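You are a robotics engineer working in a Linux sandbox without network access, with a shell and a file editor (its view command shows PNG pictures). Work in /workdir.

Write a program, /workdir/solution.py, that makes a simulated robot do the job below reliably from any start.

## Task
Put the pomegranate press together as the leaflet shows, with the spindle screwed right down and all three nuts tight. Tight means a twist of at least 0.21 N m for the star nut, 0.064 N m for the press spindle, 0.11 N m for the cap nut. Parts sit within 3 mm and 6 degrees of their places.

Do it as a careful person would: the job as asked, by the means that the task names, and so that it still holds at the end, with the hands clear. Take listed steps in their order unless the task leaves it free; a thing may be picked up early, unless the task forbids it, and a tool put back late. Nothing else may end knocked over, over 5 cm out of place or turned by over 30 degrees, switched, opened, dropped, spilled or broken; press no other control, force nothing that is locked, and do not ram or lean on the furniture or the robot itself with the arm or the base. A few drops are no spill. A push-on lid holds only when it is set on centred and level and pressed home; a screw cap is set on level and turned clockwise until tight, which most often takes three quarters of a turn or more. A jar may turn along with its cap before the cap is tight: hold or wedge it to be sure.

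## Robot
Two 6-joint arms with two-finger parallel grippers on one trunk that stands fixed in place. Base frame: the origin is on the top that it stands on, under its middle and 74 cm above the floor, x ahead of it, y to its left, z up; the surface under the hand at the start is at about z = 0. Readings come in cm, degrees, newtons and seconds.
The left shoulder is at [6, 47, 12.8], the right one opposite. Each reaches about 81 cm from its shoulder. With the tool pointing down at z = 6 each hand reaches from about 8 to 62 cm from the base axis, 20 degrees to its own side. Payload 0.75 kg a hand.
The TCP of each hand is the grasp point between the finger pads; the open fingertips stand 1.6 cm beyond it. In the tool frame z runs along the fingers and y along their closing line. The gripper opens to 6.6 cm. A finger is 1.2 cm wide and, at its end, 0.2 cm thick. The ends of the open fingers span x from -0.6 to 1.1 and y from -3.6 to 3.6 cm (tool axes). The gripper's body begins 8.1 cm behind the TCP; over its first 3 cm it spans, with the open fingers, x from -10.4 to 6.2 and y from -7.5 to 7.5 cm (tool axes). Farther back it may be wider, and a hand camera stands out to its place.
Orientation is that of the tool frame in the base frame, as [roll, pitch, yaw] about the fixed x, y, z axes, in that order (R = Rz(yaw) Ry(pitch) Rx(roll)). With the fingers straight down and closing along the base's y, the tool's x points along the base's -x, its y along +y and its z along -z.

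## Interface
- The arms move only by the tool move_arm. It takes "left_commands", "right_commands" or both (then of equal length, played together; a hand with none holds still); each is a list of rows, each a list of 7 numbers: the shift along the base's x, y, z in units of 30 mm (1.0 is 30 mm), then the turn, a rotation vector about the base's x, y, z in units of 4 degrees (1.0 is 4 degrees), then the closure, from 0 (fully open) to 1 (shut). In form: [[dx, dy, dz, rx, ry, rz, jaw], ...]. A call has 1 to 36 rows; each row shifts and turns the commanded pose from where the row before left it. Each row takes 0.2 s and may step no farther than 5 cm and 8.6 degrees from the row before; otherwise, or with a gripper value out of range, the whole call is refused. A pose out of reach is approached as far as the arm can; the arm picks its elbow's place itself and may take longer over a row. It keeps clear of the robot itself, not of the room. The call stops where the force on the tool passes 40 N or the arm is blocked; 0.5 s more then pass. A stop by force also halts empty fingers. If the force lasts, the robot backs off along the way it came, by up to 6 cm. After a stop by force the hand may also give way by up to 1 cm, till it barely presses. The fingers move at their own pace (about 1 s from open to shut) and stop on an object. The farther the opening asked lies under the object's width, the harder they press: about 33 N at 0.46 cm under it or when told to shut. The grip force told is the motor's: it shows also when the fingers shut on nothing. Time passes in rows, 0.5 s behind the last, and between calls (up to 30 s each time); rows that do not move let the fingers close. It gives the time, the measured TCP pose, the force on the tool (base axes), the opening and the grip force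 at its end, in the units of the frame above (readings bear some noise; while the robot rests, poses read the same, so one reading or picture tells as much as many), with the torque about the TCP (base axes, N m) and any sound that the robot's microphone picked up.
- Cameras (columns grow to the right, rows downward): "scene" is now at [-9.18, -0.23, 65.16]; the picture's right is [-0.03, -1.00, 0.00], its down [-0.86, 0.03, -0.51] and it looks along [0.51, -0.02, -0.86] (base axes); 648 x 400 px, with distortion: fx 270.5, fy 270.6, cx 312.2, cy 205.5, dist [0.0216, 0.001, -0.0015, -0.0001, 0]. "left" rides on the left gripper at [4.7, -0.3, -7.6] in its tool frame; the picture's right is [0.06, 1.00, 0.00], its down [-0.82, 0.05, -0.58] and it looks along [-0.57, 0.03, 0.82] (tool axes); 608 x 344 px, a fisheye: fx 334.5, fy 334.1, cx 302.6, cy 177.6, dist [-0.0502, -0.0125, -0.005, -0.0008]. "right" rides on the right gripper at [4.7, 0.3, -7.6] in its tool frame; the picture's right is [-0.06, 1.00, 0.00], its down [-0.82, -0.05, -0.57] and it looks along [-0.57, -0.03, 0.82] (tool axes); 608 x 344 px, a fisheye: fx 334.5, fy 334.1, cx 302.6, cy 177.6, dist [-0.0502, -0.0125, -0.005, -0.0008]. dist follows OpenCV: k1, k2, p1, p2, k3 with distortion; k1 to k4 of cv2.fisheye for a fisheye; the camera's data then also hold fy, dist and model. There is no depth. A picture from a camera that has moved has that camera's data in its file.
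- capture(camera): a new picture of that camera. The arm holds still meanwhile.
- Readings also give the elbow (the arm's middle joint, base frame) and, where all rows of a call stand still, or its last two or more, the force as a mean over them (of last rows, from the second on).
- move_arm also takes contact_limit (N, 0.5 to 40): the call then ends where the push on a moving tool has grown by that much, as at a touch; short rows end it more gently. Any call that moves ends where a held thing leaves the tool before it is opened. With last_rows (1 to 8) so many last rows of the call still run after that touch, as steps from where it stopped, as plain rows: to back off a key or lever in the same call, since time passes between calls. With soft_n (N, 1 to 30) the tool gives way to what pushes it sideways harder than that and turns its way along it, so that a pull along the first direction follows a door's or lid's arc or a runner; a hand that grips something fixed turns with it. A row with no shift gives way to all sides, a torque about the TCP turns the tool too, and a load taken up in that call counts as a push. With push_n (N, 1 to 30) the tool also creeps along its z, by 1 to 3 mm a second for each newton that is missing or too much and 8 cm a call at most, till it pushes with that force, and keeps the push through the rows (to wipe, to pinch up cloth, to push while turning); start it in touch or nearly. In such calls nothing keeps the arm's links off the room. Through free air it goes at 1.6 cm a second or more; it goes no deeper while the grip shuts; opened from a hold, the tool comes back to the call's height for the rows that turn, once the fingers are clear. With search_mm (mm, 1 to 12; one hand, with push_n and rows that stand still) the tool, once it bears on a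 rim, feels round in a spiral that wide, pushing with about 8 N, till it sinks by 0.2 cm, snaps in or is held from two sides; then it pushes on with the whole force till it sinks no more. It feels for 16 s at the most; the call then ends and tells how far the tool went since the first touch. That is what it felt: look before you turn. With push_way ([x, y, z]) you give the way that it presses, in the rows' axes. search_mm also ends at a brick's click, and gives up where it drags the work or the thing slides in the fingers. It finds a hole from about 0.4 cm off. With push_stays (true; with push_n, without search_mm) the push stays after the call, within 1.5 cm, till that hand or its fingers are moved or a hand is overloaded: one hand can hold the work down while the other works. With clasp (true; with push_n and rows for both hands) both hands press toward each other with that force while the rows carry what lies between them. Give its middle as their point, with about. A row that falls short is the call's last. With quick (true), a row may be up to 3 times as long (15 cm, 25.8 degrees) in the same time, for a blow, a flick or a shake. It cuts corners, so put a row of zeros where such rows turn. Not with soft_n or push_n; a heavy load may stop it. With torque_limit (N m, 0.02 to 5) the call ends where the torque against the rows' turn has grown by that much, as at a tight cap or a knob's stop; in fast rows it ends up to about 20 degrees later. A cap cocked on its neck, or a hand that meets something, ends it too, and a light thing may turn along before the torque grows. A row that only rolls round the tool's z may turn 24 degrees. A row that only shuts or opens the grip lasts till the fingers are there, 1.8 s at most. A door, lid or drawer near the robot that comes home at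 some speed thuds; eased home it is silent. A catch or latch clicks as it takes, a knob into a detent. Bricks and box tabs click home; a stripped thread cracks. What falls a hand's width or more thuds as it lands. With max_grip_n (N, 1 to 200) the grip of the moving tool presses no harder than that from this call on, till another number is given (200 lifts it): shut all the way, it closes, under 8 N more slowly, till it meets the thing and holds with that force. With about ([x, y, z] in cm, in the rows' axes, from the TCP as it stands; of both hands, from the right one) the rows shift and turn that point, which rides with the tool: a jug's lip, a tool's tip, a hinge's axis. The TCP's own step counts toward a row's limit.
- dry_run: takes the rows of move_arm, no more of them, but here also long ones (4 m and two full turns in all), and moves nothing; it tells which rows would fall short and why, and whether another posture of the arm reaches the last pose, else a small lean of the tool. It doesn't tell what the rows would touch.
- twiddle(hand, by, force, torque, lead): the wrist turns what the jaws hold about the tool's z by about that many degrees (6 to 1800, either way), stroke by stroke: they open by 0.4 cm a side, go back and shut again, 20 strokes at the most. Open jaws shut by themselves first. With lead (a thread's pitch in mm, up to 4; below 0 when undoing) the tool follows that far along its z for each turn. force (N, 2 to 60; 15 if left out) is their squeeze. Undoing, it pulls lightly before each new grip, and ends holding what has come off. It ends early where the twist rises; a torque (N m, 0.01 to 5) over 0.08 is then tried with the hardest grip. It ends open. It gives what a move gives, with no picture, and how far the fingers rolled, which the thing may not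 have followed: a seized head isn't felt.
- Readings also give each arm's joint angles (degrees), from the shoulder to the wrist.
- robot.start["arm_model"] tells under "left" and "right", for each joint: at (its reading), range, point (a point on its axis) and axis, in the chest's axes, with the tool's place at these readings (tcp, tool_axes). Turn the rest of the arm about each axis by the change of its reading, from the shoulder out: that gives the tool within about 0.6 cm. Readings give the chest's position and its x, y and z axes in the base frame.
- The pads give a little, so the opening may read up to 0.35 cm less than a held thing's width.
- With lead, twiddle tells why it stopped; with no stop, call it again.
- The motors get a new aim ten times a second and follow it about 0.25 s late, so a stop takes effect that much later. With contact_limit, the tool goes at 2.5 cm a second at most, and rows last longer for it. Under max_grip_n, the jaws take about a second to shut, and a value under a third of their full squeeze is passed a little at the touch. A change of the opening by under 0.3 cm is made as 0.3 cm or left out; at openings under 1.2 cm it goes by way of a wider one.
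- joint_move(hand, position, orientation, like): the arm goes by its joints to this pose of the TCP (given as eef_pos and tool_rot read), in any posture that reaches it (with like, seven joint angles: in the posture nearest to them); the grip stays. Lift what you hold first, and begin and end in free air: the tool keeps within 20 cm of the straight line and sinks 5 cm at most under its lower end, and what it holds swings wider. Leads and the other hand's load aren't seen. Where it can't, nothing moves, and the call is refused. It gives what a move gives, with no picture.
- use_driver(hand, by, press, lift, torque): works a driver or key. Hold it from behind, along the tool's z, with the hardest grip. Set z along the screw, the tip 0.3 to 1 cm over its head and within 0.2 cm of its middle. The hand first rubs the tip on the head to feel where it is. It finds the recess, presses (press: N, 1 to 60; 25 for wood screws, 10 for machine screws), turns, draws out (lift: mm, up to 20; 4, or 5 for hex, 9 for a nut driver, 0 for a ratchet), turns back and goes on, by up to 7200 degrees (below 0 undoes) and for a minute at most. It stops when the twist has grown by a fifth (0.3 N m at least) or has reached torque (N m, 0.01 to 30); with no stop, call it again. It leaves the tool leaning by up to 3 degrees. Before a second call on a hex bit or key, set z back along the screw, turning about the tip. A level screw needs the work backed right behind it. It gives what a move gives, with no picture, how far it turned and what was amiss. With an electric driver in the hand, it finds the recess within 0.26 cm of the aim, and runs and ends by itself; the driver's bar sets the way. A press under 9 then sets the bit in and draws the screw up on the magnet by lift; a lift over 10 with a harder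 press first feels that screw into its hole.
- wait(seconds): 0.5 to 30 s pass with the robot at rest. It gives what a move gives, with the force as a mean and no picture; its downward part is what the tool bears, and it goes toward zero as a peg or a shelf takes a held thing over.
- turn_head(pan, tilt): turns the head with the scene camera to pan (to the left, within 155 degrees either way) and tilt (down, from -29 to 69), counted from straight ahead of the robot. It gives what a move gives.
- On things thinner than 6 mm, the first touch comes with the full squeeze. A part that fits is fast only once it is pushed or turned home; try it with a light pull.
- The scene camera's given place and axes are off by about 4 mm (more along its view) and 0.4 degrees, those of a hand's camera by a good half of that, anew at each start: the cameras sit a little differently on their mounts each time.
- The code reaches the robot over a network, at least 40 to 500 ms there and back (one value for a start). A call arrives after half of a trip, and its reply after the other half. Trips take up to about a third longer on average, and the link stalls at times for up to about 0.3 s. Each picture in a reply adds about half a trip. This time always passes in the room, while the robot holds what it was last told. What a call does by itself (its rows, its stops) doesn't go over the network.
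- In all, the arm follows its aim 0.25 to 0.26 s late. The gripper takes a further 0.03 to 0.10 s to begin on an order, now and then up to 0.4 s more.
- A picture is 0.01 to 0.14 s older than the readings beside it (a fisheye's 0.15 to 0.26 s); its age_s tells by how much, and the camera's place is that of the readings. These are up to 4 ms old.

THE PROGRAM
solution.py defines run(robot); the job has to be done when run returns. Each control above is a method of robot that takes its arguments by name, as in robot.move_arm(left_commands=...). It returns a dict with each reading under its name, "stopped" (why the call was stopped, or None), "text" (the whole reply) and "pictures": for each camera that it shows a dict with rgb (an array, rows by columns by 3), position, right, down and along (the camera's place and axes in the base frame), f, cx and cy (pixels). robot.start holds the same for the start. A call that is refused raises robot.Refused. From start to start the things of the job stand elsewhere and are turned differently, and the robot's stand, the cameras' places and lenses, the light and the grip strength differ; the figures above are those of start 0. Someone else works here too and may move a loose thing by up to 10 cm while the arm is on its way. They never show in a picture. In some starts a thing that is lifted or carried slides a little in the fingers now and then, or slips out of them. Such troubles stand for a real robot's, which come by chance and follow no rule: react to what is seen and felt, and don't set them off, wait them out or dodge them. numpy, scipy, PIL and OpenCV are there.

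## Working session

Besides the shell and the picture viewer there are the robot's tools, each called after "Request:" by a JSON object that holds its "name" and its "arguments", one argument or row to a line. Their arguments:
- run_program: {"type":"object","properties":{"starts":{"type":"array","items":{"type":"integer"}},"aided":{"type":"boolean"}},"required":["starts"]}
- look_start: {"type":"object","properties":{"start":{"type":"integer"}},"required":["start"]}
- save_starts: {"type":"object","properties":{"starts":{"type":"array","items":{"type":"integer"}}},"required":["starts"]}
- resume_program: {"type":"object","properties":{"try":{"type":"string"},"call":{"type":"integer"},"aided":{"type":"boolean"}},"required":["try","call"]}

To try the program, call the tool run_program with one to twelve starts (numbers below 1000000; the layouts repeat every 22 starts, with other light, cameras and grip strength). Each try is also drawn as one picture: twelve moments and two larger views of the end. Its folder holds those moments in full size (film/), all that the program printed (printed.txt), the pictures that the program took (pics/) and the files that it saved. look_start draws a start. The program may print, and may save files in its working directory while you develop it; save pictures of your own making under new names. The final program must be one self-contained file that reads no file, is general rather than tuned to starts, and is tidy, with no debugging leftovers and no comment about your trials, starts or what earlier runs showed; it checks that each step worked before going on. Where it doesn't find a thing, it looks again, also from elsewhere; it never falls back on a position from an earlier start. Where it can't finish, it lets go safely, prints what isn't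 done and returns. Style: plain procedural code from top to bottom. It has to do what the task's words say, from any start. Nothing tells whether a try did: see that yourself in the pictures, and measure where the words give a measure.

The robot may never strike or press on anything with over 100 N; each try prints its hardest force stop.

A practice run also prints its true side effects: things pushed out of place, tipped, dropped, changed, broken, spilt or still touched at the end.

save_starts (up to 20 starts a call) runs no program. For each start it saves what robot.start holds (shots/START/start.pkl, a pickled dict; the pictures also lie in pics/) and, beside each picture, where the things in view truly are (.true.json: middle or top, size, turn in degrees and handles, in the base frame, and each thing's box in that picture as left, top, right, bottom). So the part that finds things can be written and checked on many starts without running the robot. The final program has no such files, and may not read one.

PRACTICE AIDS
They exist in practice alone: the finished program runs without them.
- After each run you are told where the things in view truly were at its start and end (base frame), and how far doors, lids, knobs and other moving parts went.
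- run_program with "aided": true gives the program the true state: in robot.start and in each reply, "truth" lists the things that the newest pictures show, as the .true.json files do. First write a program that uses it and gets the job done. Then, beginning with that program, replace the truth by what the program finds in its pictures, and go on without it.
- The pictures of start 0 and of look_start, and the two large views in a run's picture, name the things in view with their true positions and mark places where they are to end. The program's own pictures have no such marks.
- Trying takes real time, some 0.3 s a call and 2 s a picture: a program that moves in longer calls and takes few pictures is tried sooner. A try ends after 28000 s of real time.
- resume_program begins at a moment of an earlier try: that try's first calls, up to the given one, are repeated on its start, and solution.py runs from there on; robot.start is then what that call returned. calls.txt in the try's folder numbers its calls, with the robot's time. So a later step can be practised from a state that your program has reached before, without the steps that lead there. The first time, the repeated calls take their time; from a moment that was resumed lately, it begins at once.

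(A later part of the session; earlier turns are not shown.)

Request:
{"name": "run_program", "arguments": {
  "starts": [44,45,46,47,48,49,50,51,52,53,54],
  "aided": true
}}

```text
start 44: the program ran to its end; ended at 17 s after 10 calls; force stops 0; side effects: none; picture: runs/018_start44/film.png
truly, at the start (base frame, cm): press base middle [27.1, -10.0, 9.5], turned -90.0 degrees; juice cup middle [42.8, -11.2, 2.0], turned 121.0 degrees; seed catcher middle [11.7, -17.1, 1.0], turned 45.0 degrees; juice pan middle [37.4, 13.6, 0.8], turned 110.0 degrees; drain disc middle [12.8, -6.9, 0.6], turned -10.0 degrees; press basket middle [17.8, 7.4, 2.8], turned 115.0 degrees; press plunger middle [20.3, 29.2, 2.9], turned 85.0 degrees; spacer tube middle [41.5, -24.5, 5.3], turned -90.0 degrees; spacer tube middle [41.5, -29.5, 5.3], turned -90.0 degrees; crossbar middle [44.0, -52.0, 0.9], turned -2.0 degrees; washer middle [41.5, -40.3, 1.7], turned -90.0 degrees; washer middle [41.5, -44.9, 1.7], turned -90.0 degrees; hand grip middle [21.9, -46.6, 0.6], turned -102.0 degrees; star nut middle [40.6, -18.2, 0.9], turned 133.0 degrees; star nut middle [35.2, -32.5, 0.9], turned 90.0 degrees; press spindle middle [45.8, -38.2, 1.3], turned 1.0 degrees
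truly, at the end (base frame, cm): press base middle [27.1, -10.0, 9.5], turned -90.0 degrees; juice cup middle [42.8, -11.2, 2.0], turned 121.0 degrees; seed catcher middle [11.7, -17.1, 1.0], turned 45.0 degrees; juice pan middle [37.4, 13.6, 0.8], turned 110.0 degrees; drain disc middle [12.8, -6.9, 0.6], turned -10.0 degrees; press basket middle [17.8, 7.4, 2.8], turned 115.0 degrees; press plunger middle [20.3, 29.2, 2.9], turned 85.0 degrees; spacer tube middle [41.5, -24.5, 5.3], turned -90.0 degrees; spacer tube middle [41.5, -29.5, 5.3], turned -90.0 degrees; crossbar middle [44.0, -52.0, 0.9], turned -2.0 degrees; washer middle [41.5, -40.3, 1.7], turned -90.0 degrees; washer middle [41.5, -44.9, 1.7], turned -90.0 degrees; hand grip middle [21.9, -46.6, 0.6], turned -102.0 degrees; star nut middle [40.6, -18.2, 0.9], turned 133.0 degrees; star nut middle [35.2, -32.5, 0.9], turned 90.0 degrees; press spindle middle [45.8, -38.2, 1.3], turned 1.0 degrees
16.1

start 45: the program ran to its end; ended at 16 s after 10 calls; force stops 0; side effects: none; picture: runs/018_start45/film.png
truly, at the start (base frame, cm): press base middle [33.1, -11.0, 9.5], turned 97.0 degrees; juice cup middle [8.8, -8.4, 2.0], turned 61.0 degrees; seed catcher middle [20.0, -30.6, 1.0], turned 98.0 degrees; juice pan middle [36.4, 10.0, 0.8], turned 77.0 degrees; drain disc middle [15.7, 22.7, 0.6], turned -62.0 degrees; press basket middle [23.3, 6.8, 2.8], turned -89.0 degrees; press plunger middle [12.9, 3.0, 2.9], turned -100.0 degrees; spacer tube middle [44.8, -27.4, 5.3], turned -85.0 degrees; spacer tube middle [45.2, -32.4, 5.3], turned -85.0 degrees; crossbar middle [29.5, -34.8, 0.9], turned -84.0 degrees; washer middle [46.1, -43.2, 1.7], turned -85.0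 degrees; washer middle [46.5, -47.8, 1.7], turned -85.0 degrees; hand grip middle [11.0, -20.4, 0.6], turned 119.0 degrees; star nut middle [37.5, -27.2, 0.9], turned 98.0 degrees; star nut middle [35.3, -33.5, 0.9], turned 95.0 degrees; press spindle middle [50.5, -45.6, 1.4], turned 2.0 degrees
truly, at the end (base frame, cm): press base middle [33.1, -11.0, 9.5], turned 97.0 degrees; juice cup middle [8.8, -8.4, 2.0], turned 61.0 degrees; seed catcher middle [20.0, -30.6, 1.0], turned 98.0 degrees; juice pan middle [36.4, 10.0, 0.8], turned 77.0 degrees; drain disc middle [15.7, 22.7, 0.6], turned -62.0 degrees; press basket middle [23.3, 6.8, 2.8], turned -89.0 degrees; press plunger middle [12.9, 3.0, 2.9], turned -100.0 degrees; spacer tube middle [44.8, -27.4, 5.3], turned -85.0 degrees; spacer tube middle [45.2, -32.4, 5.3], turned -85.0 degrees; crossbar middle [29.5, -34.8, 0.9], turned -84.0 degrees; washer middle [46.5, -47.8, 1.7], turned -85.0 degrees; hand grip middle [11.0, -20.4, 0.6], turned 119.0 degrees; star nut middle [37.5, -27.2, 0.9], turned 98.0 degrees; star nut middle [35.3, -33.5, 0.9], turned 95.0 degrees; press spindle middle [50.5, -45.6, 1.4], turned 2.0 degrees; cap nut middle [36.9, -40.1, 0.9], turned -121.0 degrees
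15.2

start 46: the program ran to its end; ended at 15 s after 10 calls; force stops 0; side effects: none; picture: runs/018_start46/film.png
truly, at the start (base frame, cm): press base middle [23.4, -28.4, 9.5], turned -125.0 degrees; juice cup middle [21.9, -52.0, 2.0], turned -32.0 degrees; seed catcher middle [2.4, -61.2, 1.0], turned 163.0 degrees; juice pan middle [35.4, 5.2, 0.8], turned 84.0 degrees; drain disc middle [20.9, -10.5, 0.6], turned 21.0 degrees; press basket middle [10.1, -6.5, 2.8], turned 51.0 degrees; press plunger middle [14.6, 4.5, 2.9], turned -51.0 degrees; spacer tube middle [41.5, -44.5, 5.3], turned -90.0 degrees; spacer tube middle [41.5, -49.5, 5.3], turned -90.0 degrees; crossbar middle [30.1, -51.3, 0.9], turned -92.0 degrees; hand grip middle [4.1, -32.1, 0.6], turned -118.0 degrees; star nut middle [39.2, -34.5, 0.9], turned 61.0 degrees; star nut middle [35.2, -52.5, 0.9], turned 90.0 degrees; press spindle middle [49.2, -46.9, 1.3], turned -19.0 degrees; cap nut middle [24.8, -62.3, 0.9], turned -118.0 degrees; tasting pick middle [40.3, 33.4, 4.3], turned -90.0 degrees
truly, at the end (base frame, cm): press base middle [23.4, -28.4, 9.5], turned -125.0 degrees; juice cup middle [21.9, -52.0, 2.0], turned -32.0 degrees; seed catcher middle [2.4, -61.2, 1.0], turned 163.0 degrees; juice pan middle [35.4, 5.2, 0.8], turned 84.0 degrees; drain disc middle [20.9, -10.5, 0.6], turned 21.0 degrees; press basket middle [10.1, -6.5, 2.8], turned 51.0 degrees; press plunger middle [14.6, 4.5, 2.9], turned -51.0 degrees; spacer tube middle [41.5, -44.5, 5.3], turned -90.0 degrees; spacer tube middle [41.5, -49.5, 5.3], turned -90.0 degrees; crossbar middle [30.1, -51.3, 0.9], turned -92.0 degrees; washer middle [41.5, -60.3, 1.7], turned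 -90.0 degrees; washer middle [41.5, -64.9, 1.7], turned -90.0 degrees; hand grip middle [4.1, -32.1, 0.6], turned -118.0 degrees; star nut middle [39.2, -34.5, 0.9], turned 61.0 degrees; star nut middle [35.2, -52.5, 0.9], turned 90.0 degrees; press spindle middle [49.2, -46.9, 1.3], turned -19.0 degrees
15.0

start 47: the program ran to its end; ended at 19 s after 10 calls; force stops 0; side effects: none; picture: runs/018_start47/film.png
truly, at the start (base frame, cm): press base middle [32.1, -15.0, 9.5], turned -90.0 degrees; juice cup middle [47.1, -20.8, 2.0], turned -147.0 degrees; seed catcher middle [24.7, -37.8, 1.0], turned -90.0 degrees; juice pan middle [33.6, 6.2, 0.8], turned 86.0 degrees; drain disc middle [17.7, 4.6, 0.6], turned -17.0 degrees; press basket middle [16.6, -13.3, 2.8], turned -27.0 degrees; press plunger middle [40.4, 25.7, 2.9], turned 99.0 degrees; spacer tube middle [46.5, -29.5, 5.3], turned -90.0 degrees; spacer tube middle [46.5, -34.5, 5.3], turned -90.0 degrees; crossbar middle [18.2, -29.8, 0.9], turned -91.0 degrees; washer middle [46.5, -45.3, 1.7], turned -90.0 degrees; washer middle [46.5, -49.9, 1.7], turned -90.0 degrees; hand grip middle [23.3, -48.6, 0.6], turned -63.0 degrees; star nut middle [33.3, -31.9, 0.9], turned 43.0 degrees; star nut middle [32.8, -39.3, 0.9], turned 1.0 degrees; press spindle middle [63.5, -28.9, 1.3], turned 54.0 degrees
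truly, at the end (base frame, cm): press base middle [32.1, -15.0, 9.5], turned -90.0 degrees; juice cup middle [47.1, -20.8, 2.0], turned -147.0 degrees; seed catcher middle [24.7, -37.8, 1.0], turned -90.0 degrees; juice pan middle [33.6, 6.2, 0.8], turned 86.0 degrees; drain disc middle [17.7, 4.6, 0.6], turned -17.0 degrees; press basket middle [16.6, -13.3, 2.8], turned -27.0 degrees; press plunger middle [40.4, 25.7, 2.9], turned 99.0 degrees; spacer tube middle [46.5, -29.5, 5.3], turned -90.0 degrees; spacer tube middle [46.5, -34.5, 5.3], turned -90.0 degrees; crossbar middle [18.2, -29.8, 0.9], turned -91.0 degrees; washer middle [46.5, -45.3, 1.7], turned -90.0 degrees; washer middle [46.5, -49.9, 1.7], turned -90.0 degrees; hand grip middle [23.3, -48.6, 0.6], turned -63.0 degrees; star nut middle [33.3, -31.9, 0.9], turned 43.0 degrees; star nut middle [32.8, -39.3, 0.9], turned 1.0 degrees; press spindle middle [63.5, -28.9, 1.3], turned 54.0 degrees
18.5

start 48: the program ran to its end; ended at 15 s after 10 calls; force stops 0; side effects: none; picture: runs/018_start48/film.png
truly, at the start (base frame, cm): press base middle [32.6, -15.2, 9.5], turned -92.0 degrees; juice cup middle [46.7, -14.4, 2.0], turned 2.0 degrees; seed catcher middle [24.6, -48.4, 1.0], turned -151.0 degrees; juice pan middle [43.1, 9.3, 0.8], turned -92.0 degrees; drain disc middle [22.9, 1.6, 0.6], turned 164.0 degrees; press basket middle [17.1, -11.4, 2.8], turned 79.0 degrees; press plunger middle [18.7, 19.1, 2.9], turned -30.0 degrees; spacer tube middle [46.5, -29.5, 5.3], turned -90.0 degrees; spacer tube middle [46.5, -34.5, 5.3], turned -90.0 degrees; crossbar middle [34.0, -39.2, 0.9], turned -95.0 degrees; washer middle [46.4, -45.3, 1.7], turned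 -90.0 degrees; hand grip middle [22.9, -37.0, 0.6], turned 144.0 degrees; star nut middle [39.8, -30.4, 0.9], turned 88.0 degrees; star nut middle [39.9, -36.3, 0.9], turned 97.0 degrees; press spindle middle [56.6, -45.1, 1.3], turned -55.0 degrees; cap nut middle [33.6, -51.1, 0.9], turned 158.0 degrees
truly, at the end (base frame, cm): press base middle [32.6, -15.2, 9.5], turned -92.0 degrees; juice cup middle [46.7, -14.4, 2.0], turned 2.0 degrees; seed catcher middle [24.6, -48.4, 1.0], turned -151.0 degrees; juice pan middle [43.1, 9.3, 0.8], turned -92.0 degrees; drain disc middle [22.9, 1.6, 0.6], turned 164.0 degrees; press basket middle [17.1, -11.4, 2.8], turned 79.0 degrees; press plunger middle [18.7, 19.1, 2.9], turned -30.0 degrees; spacer tube middle [46.5, -29.5, 5.3], turned -90.0 degrees; spacer tube middle [46.5, -34.5, 5.3], turned -90.0 degrees; crossbar middle [34.0, -39.2, 0.9], turned -95.0 degrees; washer middle [46.4, -45.3, 1.7], turned -90.0 degrees; washer middle [46.4, -49.9, 1.7], turned -90.0 degrees; hand grip middle [22.9, -37.0, 0.6], turned 144.0 degrees; star nut middle [39.8, -30.4, 0.9], turned 88.0 degrees; star nut middle [39.9, -36.3, 0.9], turned 97.0 degrees; press spindle middle [56.6, -45.1, 1.3], turned -55.0 degrees
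14.4

start 49: the program ran to its end; ended at 18 s after 10 calls; force stops 0; side effects: none; picture: runs/018_start49/film.png
truly, at the start (base frame, cm): press base middle [32.3, -15.7, 9.5], turned 8.0 degrees; juice cup middle [12.0, -28.1, 2.0], turned -65.0 degrees; seed catcher middle [33.6, -52.3, 1.0], turned 165.0 degrees; juice pan middle [42.4, 5.0, 0.8], turned -100.0 degrees; drain disc middle [23.9, 9.7, 0.6], turned 6.0 degrees; press basket middle [28.2, -0.4, 2.8], turned 2.0 degrees; press plunger middle [10.0, -0.2, 2.9], turned -65.0 degrees; spacer tube middle [61.5, -23.1, 5.3], turned -110.0 degrees; spacer tube middle [59.8, -27.8, 5.3], turned -110.0 degrees; crossbar middle [30.6, -36.8, 0.9], turned -87.0 degrees; washer middle [56.0, -37.9, 1.7], turned -110.0 degrees; washer middle [54.4, -42.2, 1.7], turned -110.0 degrees; hand grip middle [21.4, -43.4, 0.6], turned -119.0 degrees; star nut middle [46.5, -29.9, 0.9], turned 105.0 degrees; star nut middle [37.5, -30.4, 0.9], turned 103.0 degrees; press spindle middle [53.0, -31.6, 1.3], turned 144.0 degrees
truly, at the end (base frame, cm): press base middle [32.3, -15.7, 9.5], turned 8.0 degrees; juice cup middle [12.0, -28.1, 2.0], turned -65.0 degrees; seed catcher middle [33.6, -52.3, 1.0], turned 165.0 degrees; juice pan middle [42.4, 5.0, 0.8], turned -100.0 degrees; drain disc middle [23.9, 9.7, 0.6], turned 6.0 degrees; press basket middle [28.2, -0.4, 2.8], turned 2.0 degrees; press plunger middle [10.0, -0.2, 2.9], turned -65.0 degrees; spacer tube middle [61.5, -23.1, 5.3], turned -110.0 degrees; spacer tube middle [59.8, -27.8, 5.3], turned -110.0 degrees; crossbar middle [30.6, -36.8, 0.9], turned -87.0 degrees; washer middle [56.0, -37.9, 1.7], turned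 -110.0 degrees; washer middle [54.4, -42.2, 1.7], turned -110.0 degrees; hand grip middle [21.4, -43.4, 0.6], turned -119.0 degrees; star nut middle [46.5, -29.9, 0.9], turned 105.0 degrees; star nut middle [37.5, -30.4, 0.9], turned 103.0 degrees; press spindle middle [53.0, -31.6, 1.3], turned 144.0 degrees
16.9

start 50: the program ran to its end; ended at 14 s after 10 calls; force stops 0; side effects: none; picture: runs/018_start50/film.png
truly, at the start (base frame, cm): press base middle [32.1, -20.0, 9.5], turned -90.0 degrees; juice cup middle [24.4, -37.0, 2.0], turned 60.0 degrees; seed catcher middle [64.5, -45.2, 1.0], turned -70.0 degrees; juice pan middle [35.7, 12.5, 0.8], turned 73.0 degrees; drain disc middle [16.8, 0.9, 0.6], turned -154.0 degrees; press basket middle [30.1, -4.4, 2.8], turned -16.0 degrees; press plunger middle [40.6, -4.4, 2.9], turned -18.0 degrees; spacer tube middle [46.5, -34.5, 5.3], turned -90.0 degrees; spacer tube middle [46.5, -39.5, 5.3], turned -90.0 degrees; crossbar middle [14.4, -22.6, 0.9], turned 97.0 degrees; washer middle [46.5, -50.3, 1.7], turned -90.0 degrees; washer middle [46.5, -54.9, 1.7], turned -90.0 degrees; hand grip middle [37.2, -50.9, 0.6], turned 94.0 degrees; star nut middle [39.1, -36.0, 0.9], turned 102.0 degrees; star nut middle [32.8, -44.2, 0.9], turned 109.0 degrees; press spindle middle [54.9, -39.5, 1.3], turned -81.0 degrees
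truly, at the end (base frame, cm): press base middle [32.1, -20.0, 9.5], turned -90.0 degrees; juice cup middle [24.4, -37.0, 2.0], turned 60.0 degrees; seed catcher middle [64.5, -45.2, 1.0], turned -70.0 degrees; juice pan middle [35.7, 12.5, 0.8], turned 73.0 degrees; drain disc middle [16.8, 0.9, 0.6], turned -154.0 degrees; press basket middle [30.1, -4.4, 2.8], turned -16.0 degrees; press plunger middle [40.6, -4.4, 2.9], turned -18.0 degrees; spacer tube middle [46.5, -34.5, 5.3], turned -90.0 degrees; spacer tube middle [46.5, -39.5, 5.3], turned -90.0 degrees; crossbar middle [14.4, -22.6, 0.9], turned 97.0 degrees; washer middle [46.5, -50.3, 1.7], turned -90.0 degrees; washer middle [46.5, -54.9, 1.7], turned -90.0 degrees; hand grip middle [37.2, -50.9, 0.6], turned 94.0 degrees; star nut middle [39.1, -36.0, 0.9], turned 102.0 degrees; star nut middle [32.8, -44.2, 0.9], turned 109.0 degrees; press spindle middle [54.9, -39.5, 1.3], turned -81.0 degrees
13.8

start 51: the program ran to its end; ended at 13 s after 10 calls; force stops 0; side effects: none; picture: runs/018_start51/film.png
truly, at the start (base frame, cm): press base middle [37.0, -16.0, 9.5], turned -96.0 degrees; juice cup middle [17.8, -18.9, 2.0], turned 110.0 degrees; seed catcher middle [55.4, -50.4, 1.0], turned 155.0 degrees; juice pan middle [36.5, 6.9, 0.8], turned -83.0 degrees; drain disc middle [32.3, 25.3, 0.6], turned -68.0 degrees; press basket middle [14.0, -2.9, 2.8], turned -93.0 degrees; press plunger middle [23.1, 14.9, 2.9], turned 174.0 degrees; spacer tube middle [46.5, -29.5, 5.3], turned -90.0 degrees; spacer tube middle [46.5, -34.5, 5.3], turned -90.0 degrees; crossbar middle [27.7, -40.8, 0.9], turned -104.0 degrees; washer middle [46.5, -45.3, 1.7], turned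 -90.0 degrees; washer middle [46.5, -49.9, 1.7], turned -90.0 degrees; hand grip middle [7.5, -33.2, 0.6], turned 90.0 degrees; star nut middle [51.3, -21.3, 0.9], turned 78.0 degrees; star nut middle [37.5, -40.9, 0.9], turned 110.0 degrees; press spindle middle [55.7, -35.4, 1.3], turned -59.0 degrees
truly, at the end (base frame, cm): press base middle [37.0, -16.0, 9.5], turned -96.0 degrees; juice cup middle [17.8, -18.9, 2.0], turned 110.0 degrees; seed catcher middle [55.4, -50.4, 1.0], turned 155.0 degrees; juice pan middle [36.5, 6.9, 0.8], turned -83.0 degrees; drain disc middle [32.3, 25.3, 0.6], turned -68.0 degrees; press basket middle [14.0, -2.9, 2.8], turned -93.0 degrees; press plunger middle [23.1, 14.9, 2.9], turned 174.0 degrees; spacer tube middle [46.5, -29.5, 5.3], turned -90.0 degrees; spacer tube middle [46.5, -34.5, 5.3], turned -90.0 degrees; crossbar middle [27.7, -40.8, 0.9], turned -104.0 degrees; washer middle [46.5, -45.3, 1.7], turned -90.0 degrees; washer middle [46.5, -49.9, 1.7], turned -90.0 degrees; hand grip middle [7.5, -33.2, 0.6], turned 90.0 degrees; star nut middle [51.3, -21.3, 0.9], turned 78.0 degrees; star nut middle [37.5, -40.9, 0.9], turned 110.0 degrees; press spindle middle [55.7, -35.4, 1.3], turned -59.0 degrees
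12.9

start 52: the program ran to its end; ended at 18 s after 10 calls; force stops 0; side effects: none; picture: runs/018_start52/film.png
truly, at the start (base frame, cm): press base middle [26.2, -10.1, 9.5], turned -89.0 degrees; juice cup middle [12.4, -20.8, 2.0], turned 44.0 degrees; seed catcher middle [55.9, -21.1, 1.0], turned -95.0 degrees; juice pan middle [31.7, 10.6, 0.8], turned -76.0 degrees; drain disc middle [15.4, 16.6, 0.6], turned 142.0 degrees; press basket middle [35.0, 27.5, 2.8], turned -143.0 degrees; press plunger middle [24.7, 26.1, 2.9], turned 103.0 degrees; spacer tube middle [41.5, -24.5, 5.3], turned -90.0 degrees; spacer tube middle [41.5, -29.5, 5.3], turned -90.0 degrees; crossbar middle [29.4, -31.5, 0.9], turned -90.0 degrees; washer middle [41.4, -40.3, 1.7], turned -90.0 degrees; washer middle [41.4, -44.9, 1.7], turned -90.0 degrees; hand grip middle [50.8, -42.2, 0.6], turned 27.0 degrees; star nut middle [40.4, -13.4, 0.9], turned 106.0 degrees; star nut middle [24.0, -23.1, 0.9], turned -62.0 degrees; press spindle middle [49.9, -35.1, 1.3], turned -173.0 degrees
truly, at the end (base frame, cm): press base middle [26.2, -10.1, 9.5], turned -89.0 degrees; juice cup middle [12.4, -20.8, 2.0], turned 44.0 degrees; seed catcher middle [55.9, -21.1, 1.0], turned -95.0 degrees; juice pan middle [31.7, 10.6, 0.8], turned -76.0 degrees; drain disc middle [15.4, 16.6, 0.6], turned 142.0 degrees; press basket middle [35.0, 27.5, 2.8], turned -143.0 degrees; press plunger middle [24.7, 26.1, 2.9], turned 103.0 degrees; spacer tube middle [41.5, -24.5, 5.3], turned -90.0 degrees; spacer tube middle [41.5, -29.5, 5.3], turned -90.0 degrees; crossbar middle [29.4, -31.5, 0.9], turned -90.0 degrees; washer middle [41.4, -40.3, 1.7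], turned -90.0 degrees; washer middle [41.4, -44.9, 1.7], turned -90.0 degrees; hand grip middle [50.8, -42.2, 0.6], turned 27.0 degrees; star nut middle [40.4, -13.4, 0.9], turned 106.0 degrees; star nut middle [24.0, -23.1, 0.9], turned -62.0 degrees; press spindle middle [49.9, -35.1, 1.3], turned -173.0 degrees
18.0

start 53: the program ran to its end; ended at 18 s after 10 calls; force stops 0; side effects: none; picture: runs/018_start53/film.png
truly, at the start (base frame, cm): press base middle [32.8, -13.4, 9.5], turned -98.0 degrees; juice cup middle [51.1, -22.0, 2.0], turned -1.0 degrees; seed catcher middle [16.5, -26.9, 1.0], turned -78.0 degrees; juice pan middle [36.3, 9.2, 0.8], turned 5.0 degrees; drain disc middle [22.6, 2.0, 0.6], turned -3.0 degrees; press basket middle [17.3, 17.6, 2.8], turned -143.0 degrees; press plunger middle [14.5, -9.8, 2.9], turned -85.0 degrees; spacer tube middle [48.0, -31.0, 5.3], turned -90.0 degrees; spacer tube middle [48.0, -36.0, 5.3], turned -90.0 degrees; crossbar middle [29.0, -44.2, 0.9], turned 53.0 degrees; washer middle [48.1, -46.8, 1.7], turned -90.0 degrees; hand grip middle [6.3, -25.0, 0.6], turned 102.0 degrees; star nut middle [38.0, -28.5, 0.9], turned 69.0 degrees; star nut middle [39.6, -38.2, 0.9], turned 32.0 degrees; press spindle middle [50.7, -41.0, 2.1], turned -94.0 degrees; cap nut middle [29.5, -55.3, 0.9], turned 35.0 degrees
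truly, at the end (base frame, cm): press base middle [32.8, -13.4, 9.5], turned -98.0 degrees; juice cup middle [51.1, -22.0, 2.0], turned -1.0 degrees; seed catcher middle [16.5, -26.9, 1.0], turned -78.0 degrees; juice pan middle [36.3, 9.2, 0.8], turned 5.0 degrees; drain disc middle [22.6, 2.0, 0.6], turned -3.0 degrees; press basket middle [17.3, 17.6, 2.8], turned -143.0 degrees; press plunger middle [14.5, -9.8, 2.9], turned -85.0 degrees; spacer tube middle [48.0, -31.0, 5.3], turned -90.0 degrees; spacer tube middle [48.0, -36.0, 5.3], turned -90.0 degrees; crossbar middle [29.0, -44.2, 0.9], turned 53.0 degrees; washer middle [48.1, -46.8, 1.7], turned -90.0 degrees; washer middle [48.1, -51.4, 1.7], turned -90.0 degrees; hand grip middle [6.3, -25.0, 0.6], turned 102.0 degrees; star nut middle [38.0, -28.5, 0.9], turned 69.0 degrees; star nut middle [39.6, -38.2, 0.9], turned 32.0 degrees; press spindle middle [50.7, -41.0, 2.1], turned -94.0 degrees
18.2

start 54: the program ran to its end; ended at 21 s after 11 calls; force stops 0; side effects: none; picture: runs/018_start54/film.png
truly, at the start (base frame, cm): press base middle [21.0, -9.5, 9.5], turned -67.0 degrees; juice cup middle [25.4, -40.6, 2.0], turned 153.0 degrees; seed catcher middle [19.5, -27.7, 1.0], turned 82.0 degrees; juice pan middle [43.4, 17.3, 0.8], turned -93.0 degrees; drain disc middle [21.0, 20.0, 0.6], turned 6.0 degrees; press basket middle [38.9, -2.3, 2.8], turned 124.0 degrees; press plunger middle [29.5, 12.2, 2.9], turned 54.0 degrees; spacer tube middle [46.5, -29.5, 5.3], turned -90.0 degrees; spacer tube middle [46.5, -34.5, 5.3], turned -90.0 degrees; crossbar middle [58.7, -40.0, 0.9], turned -75.0 degrees; washer middle [46.4, -45.3, 1.7], turned -90.0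 degrees; washer middle [46.4, -49.9, 1.7], turned -90.0 degrees; hand grip middle [38.1, -28.3, 0.6], turned -166.0 degrees; star nut middle [40.0, -14.8, 0.9], turned -98.0 degrees; star nut middle [38.4, -35.8, 0.9], turned 113.0 degrees; press spindle middle [46.4, -40.0, 4.9], turned -90.0 degrees
truly, at the end (base frame, cm): press base middle [21.0, -9.5, 9.5], turned -67.0 degrees; juice cup middle [25.4, -40.6, 2.0], turned 153.0 degrees; seed catcher middle [19.5, -27.7, 1.0], turned 82.0 degrees; juice pan middle [43.4, 17.3, 0.8], turned -93.0 degrees; drain disc middle [21.0, 20.0, 0.6], turned 6.0 degrees; press basket middle [38.9, -2.3, 2.8], turned 124.0 degrees; press plunger middle [29.5, 12.2, 2.9], turned 54.0 degrees; spacer tube middle [46.5, -29.5, 5.3], turned -90.0 degrees; spacer tube middle [46.5, -34.5, 5.3], turned -90.0 degrees; crossbar middle [58.7, -40.0, 0.9], turned -75.0 degrees; washer middle [46.4, -45.3, 1.7], turned -90.0 degrees; washer middle [46.4, -49.9, 1.7], turned -90.0 degrees; hand grip middle [38.1, -28.3, 0.6], turned -166.0 degrees; star nut middle [40.0, -14.8, 0.9], turned -98.0 degrees; star nut middle [38.4, -35.8, 0.9], turned 113.0 degrees; press spindle middle [46.4, -40.0, 4.9], turned -90.0 degrees
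20.3
```

Request:
{"name": "run_program", "arguments": {
  "starts": [55,56,57,58,59,60,61,62,63,64,65],
  "aided": true
}}

```text
start 55: the program ran to its end; ended at 22 s after 10 calls; force stops 0; side effects: none; picture: runs/019_start55/film.png
truly, at the start (base frame, cm): press base middle [32.8, -17.7, 9.5], turned -87.0 degrees; juice cup middle [29.3, -38.6, 2.0], turned -146.0 degrees; seed catcher middle [17.8, -9.3, 1.0], turned -103.0 degrees; juice pan middle [44.2, 10.3, 0.8], turned 77.0 degrees; drain disc middle [28.2, -3.7, 0.6], turned 177.0 degrees; press basket middle [29.3, 5.7, 2.8], turned 114.0 degrees; press plunger middle [30.0, 17.3, 2.9], turned -78.0 degrees; spacer tube middle [47.8, -30.2, 5.3], turned -90.0 degrees; spacer tube middle [47.8, -35.2, 5.3], turned -90.0 degrees; crossbar middle [46.5, -18.3, 0.9], turned 86.0 degrees; hand grip middle [21.2, -45.0, 0.6], turned 180.0 degrees; star nut middle [36.1, -31.3, 0.9], turned -69.0 degrees; star nut middle [36.1, -37.0, 0.9], turned 88.0 degrees; press spindle middle [65.4, -25.8, 1.3], turned 54.0 degrees; cap nut middle [35.9, -46.1, 0.9], turned 130.0 degrees; leaflet middle [63.3, 4.0, 13.3], turned -90.0 degrees
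truly, at the end (base frame, cm): press base middle [32.8, -17.7, 9.5], turned -87.0 degrees; juice cup middle [29.3, -38.6, 2.0], turned -146.0 degrees; seed catcher middle [17.8, -9.3, 1.0], turned -103.0 degrees; juice pan middle [44.2, 10.3, 0.8], turned 77.0 degrees; drain disc middle [28.2, -3.7, 0.6], turned 177.0 degrees; press basket middle [29.3, 5.7, 2.8], turned 114.0 degrees; press plunger middle [30.0, 17.3, 2.9], turned -78.0 degrees; spacer tube middle [47.8, -30.2, 5.3], turned -90.0 degrees; spacer tube middle [47.8, -35.2, 5.3], turned -90.0 degrees; crossbar middle [46.5, -18.3, 0.9], turned 86.0 degrees; washer middle [47.7, -46.0, 1.7], turned -90.0 degrees; washer middle [47.7, -50.6, 1.7], turned -90.0 degrees; hand grip middle [21.2, -45.0, 0.6], turned 180.0 degrees; star nut middle [36.1, -31.3, 0.9], turned -69.0 degrees; star nut middle [36.1, -37.0, 0.9], turned 88.0 degrees; press spindle middle [65.4, -25.8, 1.3], turned 54.0 degrees
21.2

start 56: the program ran to its end; ended at 13 s after 10 calls; force stops 0; side effects: none; picture: runs/019_start56/film.png
truly, at the start (base frame, cm): press base middle [35.9, -8.5, 9.5], turned -85.0 degrees; juice cup middle [58.1, -19.0, 2.0], turned -173.0 degrees; seed catcher middle [13.0, -18.2, 1.0], turned 0.0 degrees; juice pan middle [37.0, 11.4, 0.8], turned -88.0 degrees; drain disc middle [16.5, -8.1, 0.6], turned 33.0 degrees; press basket middle [23.4, 11.3, 2.8], turned 51.0 degrees; press plunger middle [6.5, 13.4, 2.9], turned -10.0 degrees; spacer tube middle [41.9, -25.1, 5.3], turned -89.0 degrees; spacer tube middle [41.9, -30.1, 5.3], turned -89.0 degrees; crossbar middle [28.8, -34.1, 0.9], turned -101.0 degrees; washer middle [42.1, -40.9, 1.7], turned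 -89.0 degrees; washer middle [42.2, -45.5, 1.7], turned -89.0 degrees; hand grip middle [18.9, -39.5, 0.6], turned 97.0 degrees; star nut middle [35.6, -23.3, 0.9], turned 94.0 degrees; star nut middle [35.6, -36.0, 0.9], turned 96.0 degrees; press spindle middle [44.6, -34.9, 2.1], turned 152.0 degrees
truly, at the end (base frame, cm): press base middle [35.9, -8.5, 9.5], turned -85.0 degrees; juice cup middle [58.1, -19.0, 2.0], turned -173.0 degrees; seed catcher middle [13.0, -18.2, 1.0], turned 0.0 degrees; juice pan middle [37.0, 11.4, 0.8], turned -88.0 degrees; drain disc middle [16.5, -8.1, 0.6], turned 33.0 degrees; press basket middle [23.4, 11.3, 2.8], turned 51.0 degrees; press plunger middle [6.5, 13.4, 2.9], turned -10.0 degrees; spacer tube middle [41.9, -25.1, 5.3], turned -89.0 degrees; spacer tube middle [41.9, -30.1, 5.3], turned -89.0 degrees; crossbar middle [28.8, -34.1, 0.9], turned -101.0 degrees; washer middle [42.1, -40.9, 1.7], turned -89.0 degrees; washer middle [42.2, -45.5, 1.7], turned -89.0 degrees; hand grip middle [18.9, -39.5, 0.6], turned 97.0 degrees; star nut middle [35.6, -23.3, 0.9], turned 94.0 degrees; star nut middle [35.6, -36.0, 0.9], turned 96.0 degrees; press spindle middle [44.6, -34.9, 2.1], turned 152.0 degrees
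12.8

start 57: the program ran to its end; ended at 19 s after 10 calls; force stops 0; side effects: none; picture: runs/019_start57/film.png
truly, at the start (base frame, cm): press base middle [33.2, -10.1, 9.5], turned -78.0 degrees; juice cup middle [19.3, -26.6, 2.0], turned -102.0 degrees; seed catcher middle [18.0, -18.4, 1.0], turned -105.0 degrees; juice pan middle [42.3, 12.9, 0.8], turned -88.0 degrees; drain disc middle [23.8, 17.0, 0.6], turned 157.0 degrees; press basket middle [12.3, 12.9, 2.8], turned -156.0 degrees; press plunger middle [34.2, 26.7, 2.9], turned -176.0 degrees; spacer tube middle [47.3, -25.2, 5.3], turned -91.0 degrees; spacer tube middle [47.2, -30.2, 5.3], turned -91.0 degrees; crossbar middle [34.5, -31.5, 0.9], turned -90.0 degrees; washer middle [47.0, -41.0, 1.7], turned -91.0 degrees; washer middle [46.9, -45.6, 1.7], turned -91.0 degrees; hand grip middle [24.1, -47.9, 0.6], turned 167.0 degrees; star nut middle [39.2, -25.4, 0.9], turned 94.0 degrees; star nut middle [40.4, -31.1, 0.9], turned -15.0 degrees; press spindle middle [60.7, -38.1, 1.3], turned 119.0 degrees
truly, at the end (base frame, cm): press base middle [33.2, -10.1, 9.5], turned -78.0 degrees; juice cup middle [19.3, -26.6, 2.0], turned -102.0 degrees; seed catcher middle [18.0, -18.4, 1.0], turned -105.0 degrees; juice pan middle [42.3, 12.9, 0.8], turned -88.0 degrees; drain disc middle [23.8, 17.0, 0.6], turned 157.0 degrees; press basket middle [12.3, 12.9, 2.8], turned -156.0 degrees; press plunger middle [34.2, 26.7, 2.9], turned -176.0 degrees; spacer tube middle [47.3, -25.2, 5.3], turned -91.0 degrees; spacer tube middle [47.2, -30.2, 5.3], turned -91.0 degrees; crossbar middle [34.5, -31.5, 0.9], turned -90.0 degrees; washer middle [47.0, -41.0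, 1.7], turned -91.0 degrees; washer middle [46.9, -45.6, 1.7], turned -91.0 degrees; hand grip middle [24.1, -47.9, 0.6], turned 167.0 degrees; star nut middle [39.2, -25.4, 0.9], turned 94.0 degrees; star nut middle [40.4, -31.1, 0.9], turned -15.0 degrees; press spindle middle [60.7, -38.1, 1.3], turned 119.0 degrees
19.0

start 58: the program ran to its end; ended at 19 s after 10 calls; force stops 0; side effects: none; picture: runs/019_start58/film.png
truly, at the start (base frame, cm): press base middle [29.3, -16.6, 9.5], turned -95.0 degrees; juice cup middle [59.6, -45.9, 2.0], turned 108.0 degrees; seed catcher middle [16.8, -32.3, 1.0], turned 19.0 degrees; juice pan middle [41.8, 6.8, 0.8], turned 68.0 degrees; drain disc middle [14.4, -9.8, 0.6], turned -43.0 degrees; press basket middle [26.3, 2.6, 2.8], turned -103.0 degrees; press plunger middle [25.7, 17.9, 2.9], turned 34.0 degrees; spacer tube middle [46.5, -29.5, 5.3], turned -90.0 degrees; spacer tube middle [46.5, -34.5, 5.3], turned -90.0 degrees; crossbar middle [30.1, -36.2, 0.9], turned -76.0 degrees; washer middle [46.5, -45.3, 1.7], turned -90.0 degrees; washer middle [46.5, -49.9, 1.7], turned -90.0 degrees; hand grip middle [20.6, -46.7, 0.6], turned -101.0 degrees; star nut middle [45.7, -12.8, 0.9], turned -16.0 degrees; star nut middle [45.9, -23.8, 0.9], turned -144.0 degrees; press spindle middle [52.3, -35.4, 1.3], turned 46.0 degrees
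truly, at the end (base frame, cm): press base middle [29.3, -16.6, 9.5], turned -95.0 degrees; juice cup middle [59.6, -45.9, 2.0], turned 108.0 degrees; seed catcher middle [16.8, -32.3, 1.0], turned 19.0 degrees; juice pan middle [41.8, 6.8, 0.8], turned 68.0 degrees; drain disc middle [14.4, -9.8, 0.6], turned -43.0 degrees; press basket middle [26.3, 2.6, 2.8], turned -103.0 degrees; press plunger middle [25.7, 17.9, 2.9], turned 34.0 degrees; spacer tube middle [46.5, -29.5, 5.3], turned -90.0 degrees; spacer tube middle [46.5, -34.5, 5.3], turned -90.0 degrees; crossbar middle [30.1, -36.2, 0.9], turned -76.0 degrees; washer middle [46.5, -45.3, 1.7], turned -90.0 degrees; washer middle [46.5, -49.9, 1.7], turned -90.0 degrees; hand grip middle [20.6, -46.7, 0.6], turned -101.0 degrees; star nut middle [45.7, -12.8, 0.9], turned -16.0 degrees; star nut middle [45.9, -23.8, 0.9], turned -144.0 degrees; press spindle middle [52.3, -35.4, 1.3], turned 46.0 degrees
18.8

start 59: the program ran to its end; ended at 16 s after 10 calls; force stops 0; side effects: none; picture: runs/019_start59/film.png
truly, at the start (base frame, cm): press base middle [27.9, -6.2, 9.5], turned -103.0 degrees; juice cup middle [42.6, -3.3, 2.0], turned -5.0 degrees; seed catcher middle [19.3, -25.4, 1.0], turned -88.0 degrees; juice pan middle [36.7, 18.0, 0.8], turned 66.0 degrees; drain disc middle [18.8, 18.1, 0.6], turned -51.0 degrees; press basket middle [12.0, 7.5, 2.8], turned -173.0 degrees; press plunger middle [19.3, 30.7, 2.9], turned 76.0 degrees; spacer tube middle [41.5, -24.5, 5.3], turned -90.0 degrees; spacer tube middle [41.5, -29.5, 5.3], turned -90.0 degrees; crossbar middle [52.4, -28.7, 0.9], turned -81.0 degrees; washer middle [41.5, -40.3, 1.7], turned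 -90.0 degrees; washer middle [41.5, -44.9, 1.7], turned -90.0 degrees; hand grip middle [23.6, -49.8, 0.6], turned -51.0 degrees; star nut middle [30.5, -28.8, 0.9], turned 112.0 degrees; star nut middle [33.0, -35.0, 0.9], turned -15.0 degrees; press spindle middle [41.5, -35.0, 4.9], turned -90.0 degrees
truly, at the end (base frame, cm): press base middle [27.9, -6.2, 9.5], turned -103.0 degrees; juice cup middle [42.6, -3.3, 2.0], turned -5.0 degrees; seed catcher middle [19.3, -25.4, 1.0], turned -88.0 degrees; juice pan middle [36.7, 18.0, 0.8], turned 66.0 degrees; drain disc middle [18.8, 18.1, 0.6], turned -51.0 degrees; press basket middle [12.0, 7.5, 2.8], turned -173.0 degrees; press plunger middle [19.3, 30.7, 2.9], turned 76.0 degrees; spacer tube middle [41.5, -24.5, 5.3], turned -90.0 degrees; spacer tube middle [41.5, -29.5, 5.3], turned -90.0 degrees; crossbar middle [52.4, -28.7, 0.9], turned -81.0 degrees; washer middle [41.5, -40.3, 1.7], turned -90.0 degrees; washer middle [41.5, -44.9, 1.7], turned -90.0 degrees; hand grip middle [23.6, -49.8, 0.6], turned -51.0 degrees; star nut middle [30.5, -28.8, 0.9], turned 112.0 degrees; star nut middle [33.0, -35.0, 0.9], turned -15.0 degrees; press spindle middle [41.5, -35.0, 4.9], turned -90.0 degrees
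15.5

start 60: the program ran to its end; ended at 22 s after 10 calls; force stops 0; side effects: none; picture: runs/019_start60/film.png
truly, at the start (base frame, cm): press base middle [32.0, -6.1, 9.5], turned -93.0 degrees; juice cup middle [17.9, -15.3, 2.0], turned 14.0 degrees; seed catcher middle [51.1, -45.8, 1.0], turned -8.0 degrees; juice pan middle [34.2, 13.1, 0.8], turned -179.0 degrees; drain disc middle [10.2, 25.2, 0.6], turned -34.0 degrees; press basket middle [17.4, 14.0, 2.8], turned 107.0 degrees; press plunger middle [34.5, 26.9, 2.9], turned 16.0 degrees; spacer tube middle [48.7, -17.5, 5.3], turned -89.0 degrees; spacer tube middle [48.8, -22.5, 5.3], turned -89.0 degrees; crossbar middle [22.7, -31.4, 0.9], turned 58.0 degrees; washer middle [49.0, -33.3, 1.7], turned -89.0 degrees; washer middle [49.0, -37.9, 1.7], turned -89.0 degrees; hand grip middle [23.5, -44.5, 0.6], turned 177.0 degrees; star nut middle [37.2, -33.6, 0.9], turned -5.0 degrees; star nut middle [36.6, -39.2, 0.9], turned -27.0 degrees; press spindle middle [53.0, -29.8, 1.3], turned -44.0 degrees
truly, at the end (base frame, cm): press base middle [32.0, -6.1, 9.5], turned -93.0 degrees; juice cup middle [17.9, -15.3, 2.0], turned 14.0 degrees; seed catcher middle [51.1, -45.8, 1.0], turned -8.0 degrees; juice pan middle [34.2, 13.1, 0.8], turned -179.0 degrees; drain disc middle [10.2, 25.2, 0.6], turned -34.0 degrees; press basket middle [17.4, 14.0, 2.8], turned 107.0 degrees; press plunger middle [34.5, 26.9, 2.9], turned 16.0 degrees; spacer tube middle [48.7, -17.5, 5.3], turned -89.0 degrees; spacer tube middle [48.8, -22.5, 5.3], turned -89.0 degrees; crossbar middle [22.7, -31.4, 0.9], turned 58.0 degrees; washer middle [49.0, -33.3, 1.7], turned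 -89.0 degrees; washer middle [49.0, -37.9, 1.7], turned -89.0 degrees; hand grip middle [23.5, -44.5, 0.6], turned 177.0 degrees; star nut middle [37.2, -33.6, 0.9], turned -5.0 degrees; star nut middle [36.6, -39.2, 0.9], turned -27.0 degrees; press spindle middle [53.0, -29.8, 1.3], turned -44.0 degrees
21.6

start 61: the program ran to its end; ended at 15 s after 10 calls; force stops 0; side effects: none; picture: runs/019_start61/film.png
truly, at the start (base frame, cm): press base middle [32.1, -15.0, 9.5], turned -90.0 degrees; juice cup middle [55.1, -22.6, 2.0], turned 33.0 degrees; seed catcher middle [45.5, -18.4, 1.0], turned 102.0 degrees; juice pan middle [36.6, 8.6, 0.8], turned 53.0 degrees; drain disc middle [37.7, 29.1, 0.6], turned 152.0 degrees; press basket middle [14.1, -7.4, 2.8], turned 9.0 degrees; press plunger middle [17.8, 7.1, 2.9], turned -91.0 degrees; spacer tube middle [50.7, -30.2, 5.3], turned -96.0 degrees; spacer tube middle [50.2, -35.2, 5.3], turned -96.0 degrees; crossbar middle [34.8, -39.5, 0.9], turned -88.0 degrees; washer middle [49.0, -46.0, 1.7], turned -96.0 degrees; washer middle [48.6, -50.5, 1.7], turned -96.0 degrees; hand grip middle [22.6, -32.5, 0.6], turned -131.0 degrees; star nut middle [41.7, -31.8, 0.9], turned 79.0 degrees; star nut middle [35.7, -27.8, 0.9], turned 95.0 degrees; press spindle middle [49.6, -40.7, 4.9], turned -96.0 degrees
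truly, at the end (base frame, cm): press base middle [32.1, -15.0, 9.5], turned -90.0 degrees; juice cup middle [55.1, -22.6, 2.0], turned 33.0 degrees; seed catcher middle [45.5, -18.4, 1.0], turned 102.0 degrees; juice pan middle [36.6, 8.6, 0.8], turned 53.0 degrees; drain disc middle [37.7, 29.1, 0.6], turned 152.0 degrees; press basket middle [14.1, -7.4, 2.8], turned 9.0 degrees; press plunger middle [17.8, 7.1, 2.9], turned -91.0 degrees; spacer tube middle [50.7, -30.2, 5.3], turned -96.0 degrees; spacer tube middle [50.2, -35.2, 5.3], turned -96.0 degrees; crossbar middle [34.8, -39.5, 0.9], turned -88.0 degrees; washer middle [49.0, -46.0, 1.7], turned -96.0 degrees; washer middle [48.6, -50.5, 1.7], turned -96.0 degrees; hand grip middle [22.6, -32.5, 0.6], turned -131.0 degrees; star nut middle [41.7, -31.8, 0.9], turned 79.0 degrees; star nut middle [35.7, -27.8, 0.9], turned 95.0 degrees; press spindle middle [49.6, -40.7, 4.9], turned -96.0 degrees
14.4

start 62: the program ran to its end; ended at 19 s after 10 calls; force stops 0; side effects: none; picture: runs/019_start62/film.png
truly, at the start (base frame, cm): press base middle [30.3, -7.0, 9.5], turned -83.0 degrees; juice cup middle [26.2, -24.3, 2.0], turned 99.0 degrees; seed catcher middle [8.5, -16.0, 1.0], turned -143.0 degrees; juice pan middle [45.0, 13.3, 0.8], turned 95.0 degrees; drain disc middle [30.4, 27.5, 0.6], turned 94.0 degrees; press basket middle [24.4, 8.1, 2.8], turned -83.0 degrees; press plunger middle [14.4, 16.0, 2.9], turned 140.0 degrees; spacer tube middle [46.5, -24.5, 5.3], turned -90.0 degrees; spacer tube middle [46.5, -29.5, 5.3], turned -90.0 degrees; crossbar middle [46.7, -6.1, 0.9], turned 115.0 degrees; washer middle [46.5, -40.3, 1.7], turned -90.0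 degrees; washer middle [46.5, -44.9, 1.7], turned -90.0 degrees; hand grip middle [20.9, -45.6, 0.6], turned -127.0 degrees; star nut middle [49.5, -18.7, 0.9], turned -129.0 degrees; star nut middle [39.2, -37.9, 0.9], turned 111.0 degrees; press spindle middle [61.0, -32.8, 1.3], turned -10.0 degrees
truly, at the end (base frame, cm): press base middle [30.3, -7.0, 9.5], turned -83.0 degrees; juice cup middle [26.2, -24.3, 2.0], turned 99.0 degrees; seed catcher middle [8.5, -16.0, 1.0], turned -143.0 degrees; juice pan middle [45.0, 13.3, 0.8], turned 95.0 degrees; drain disc middle [30.4, 27.5, 0.6], turned 94.0 degrees; press basket middle [24.4, 8.1, 2.8], turned -83.0 degrees; press plunger middle [14.4, 16.0, 2.9], turned 140.0 degrees; spacer tube middle [46.5, -24.5, 5.3], turned -90.0 degrees; spacer tube middle [46.5, -29.5, 5.3], turned -90.0 degrees; crossbar middle [46.7, -6.1, 0.9], turned 115.0 degrees; washer middle [46.5, -40.3, 1.7], turned -90.0 degrees; washer middle [46.5, -44.9, 1.7], turned -90.0 degrees; hand grip middle [20.9, -45.6, 0.6], turned -127.0 degrees; star nut middle [49.5, -18.7, 0.9], turned -129.0 degrees; star nut middle [39.2, -37.9, 0.9], turned 111.0 degrees; press spindle middle [61.0, -32.8, 1.3], turned -10.0 degrees
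18.3

start 63: the program ran to its end; ended at 20 s after 10 calls; force stops 0; side effects: none; picture: runs/019_start63/film.png
truly, at the start (base frame, cm): press base middle [29.3, -9.9, 9.5], turned -1.0 degrees; juice cup middle [43.1, -11.7, 2.0], turned -78.0 degrees; seed catcher middle [22.3, -28.2, 1.0], turned 72.0 degrees; juice pan middle [39.2, 16.8, 0.8], turned -86.0 degrees; drain disc middle [12.7, 15.6, 0.6], turned -31.0 degrees; press basket middle [10.9, -7.5, 2.8], turned -159.0 degrees; press plunger middle [24.4, 20.0, 2.9], turned 120.0 degrees; spacer tube middle [41.5, -24.5, 5.3], turned -90.0 degrees; spacer tube middle [41.5, -29.5, 5.3], turned -90.0 degrees; crossbar middle [29.5, -31.5, 0.9], turned -90.0 degrees; washer middle [41.5, -40.3, 1.7], turned -90.0 degrees; washer middle [41.5, -44.9, 1.7], turned -90.0 degrees; hand grip middle [12.7, -24.1, 0.6], turned -30.0 degrees; star nut middle [41.8, -18.4, 0.9], turned -174.0 degrees; star nut middle [34.3, -39.8, 0.9], turned -92.0 degrees; press spindle middle [47.6, -29.8, 1.3], turned -119.0 degrees
truly, at the end (base frame, cm): press base middle [29.3, -9.9, 9.5], turned -1.0 degrees; juice cup middle [43.1, -11.7, 2.0], turned -78.0 degrees; seed catcher middle [22.3, -28.2, 1.0], turned 72.0 degrees; juice pan middle [39.2, 16.8, 0.8], turned -86.0 degrees; drain disc middle [12.7, 15.6, 0.6], turned -31.0 degrees; press basket middle [10.9, -7.5, 2.8], turned -159.0 degrees; press plunger middle [24.4, 20.0, 2.9], turned 120.0 degrees; spacer tube middle [41.5, -24.5, 5.3], turned -90.0 degrees; spacer tube middle [41.5, -29.5, 5.3], turned -90.0 degrees; crossbar middle [29.5, -31.5, 0.9], turned -90.0 degrees; washer middle [41.5, -40.3, 1.7],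 turned -90.0 degrees; washer middle [41.5, -44.9, 1.7], turned -90.0 degrees; hand grip middle [12.7, -24.1, 0.6], turned -30.0 degrees; star nut middle [41.8, -18.4, 0.9], turned -174.0 degrees; star nut middle [34.3, -39.8, 0.9], turned -92.0 degrees; press spindle middle [47.6, -29.8, 1.3], turned -119.0 degrees
19.9

start 64: the program ran to its end; ended at 22 s after 10 calls; force stops 0; side effects: none; picture: runs/019_start64/film.png
truly, at the start (base frame, cm): press base middle [39.1, -8.9, 9.5], turned -1.0 degrees; juice cup middle [17.7, -17.0, 2.0], turned -96.0 degrees; seed catcher middle [21.6, -42.2, 1.0], turned -157.0 degrees; juice pan middle [41.3, 19.8, 0.8], turned 63.0 degrees; drain disc middle [7.3, 16.6, 0.6], turned -9.0 degrees; press basket middle [23.4, -5.6, 2.8], turned -63.0 degrees; press plunger middle [18.5, 5.3, 2.9], turned 140.0 degrees; spacer tube middle [46.5, -24.5, 5.3], turned -90.0 degrees; spacer tube middle [46.5, -29.5, 5.3], turned -90.0 degrees; crossbar middle [14.9, -31.6, 0.9], turned -18.0 degrees; washer middle [46.4, -40.3, 1.7], turned -90.0 degrees; washer middle [46.4, -44.9, 1.7], turned -90.0 degrees; hand grip middle [32.3, -35.9, 0.6], turned 154.0 degrees; star nut middle [29.7, -23.4, 0.9], turned 85.0 degrees; star nut middle [36.2, -26.9, 0.9], turned 79.0 degrees; press spindle middle [60.0, -32.7, 1.3], turned -177.0 degrees
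truly, at the end (base frame, cm): press base middle [39.1, -8.9, 9.5], turned -1.0 degrees; juice cup middle [17.7, -17.0, 2.0], turned -96.0 degrees; seed catcher middle [21.6, -42.2, 1.0], turned -157.0 degrees; juice pan middle [41.3, 19.8, 0.8], turned 63.0 degrees; drain disc middle [7.3, 16.6, 0.6], turned -9.0 degrees; press basket middle [23.4, -5.6, 2.8], turned -63.0 degrees; press plunger middle [18.5, 5.3, 2.9], turned 140.0 degrees; spacer tube middle [46.5, -24.5, 5.3], turned -90.0 degrees; spacer tube middle [46.5, -29.5, 5.3], turned -90.0 degrees; crossbar middle [14.9, -31.6, 0.9], turned -18.0 degrees; washer middle [46.4, -40.3, 1.7], turned -90.0 degrees; washer middle [46.4, -44.9, 1.7], turned -90.0 degrees; hand grip middle [32.3, -35.9, 0.6], turned 154.0 degrees; star nut middle [29.7, -23.4, 0.9], turned 85.0 degrees; star nut middle [36.2, -26.9, 0.9], turned 79.0 degrees; press spindle middle [60.0, -32.7, 1.3], turned -177.0 degrees
20.7

start 65: the program ran to its end; ended at 14 s after 10 calls; force stops 0; side effects: none; picture: runs/019_start65/film.png
truly, at the start (base frame, cm): press base middle [29.5, -15.7, 9.5], turned 174.0 degrees; juice cup middle [4.8, -28.5, 2.0], turned -121.0 degrees; seed catcher middle [48.9, -25.1, 1.0], turned 90.0 degrees; juice pan middle [34.3, 6.0, 0.8], turned -178.0 degrees; drain disc middle [25.8, 23.7, 0.6], turned -145.0 degrees; press basket middle [17.7, 0.1, 2.8], turned -67.0 degrees; press plunger middle [11.4, 16.6, 2.9], turned 91.0 degrees; spacer tube middle [41.5, -29.5, 5.3], turned -90.0 degrees; spacer tube middle [41.5, -34.5, 5.3], turned -90.0 degrees; crossbar middle [14.8, -18.8, 0.9], turned 97.0 degrees; washer middle [41.4, -45.3, 1.7], turned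 -90.0 degrees; washer middle [41.4, -49.9, 1.7], turned -90.0 degrees; hand grip middle [20.3, -36.8, 0.6], turned 120.0 degrees; star nut middle [33.2, -29.5, 0.9], turned 95.0 degrees; star nut middle [32.2, -39.9, 0.9], turned -88.0 degrees; press spindle middle [49.2, -46.8, 1.3], turned 93.0 degrees
truly, at the end (base frame, cm): press base middle [29.5, -15.7, 9.5], turned 174.0 degrees; juice cup middle [4.8, -28.5, 2.0], turned -121.0 degrees; seed catcher middle [48.9, -25.1, 1.0], turned 90.0 degrees; juice pan middle [34.3, 6.0, 0.8], turned -178.0 degrees; drain disc middle [25.8, 23.7, 0.6], turned -145.0 degrees; press basket middle [17.7, 0.1, 2.8], turned -67.0 degrees; press plunger middle [11.4, 16.6, 2.9], turned 91.0 degrees; spacer tube middle [41.5, -29.5, 5.3], turned -90.0 degrees; spacer tube middle [41.5, -34.5, 5.3], turned -90.0 degrees; crossbar middle [14.8, -18.8, 0.9], turned 97.0 degrees; washer middle [41.4, -45.3, 1.7], turned -90.0 degrees; washer middle [41.4, -49.9, 1.7], turned -90.0 degrees; hand grip middle [20.3, -36.8, 0.6], turned 120.0 degrees; star nut middle [33.2, -29.5, 0.9], turned 95.0 degrees; star nut middle [32.2, -39.9, 0.9], turned -88.0 degrees; press spindle middle [49.2, -46.8, 1.3], turned 93.0 degrees
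13.7
```

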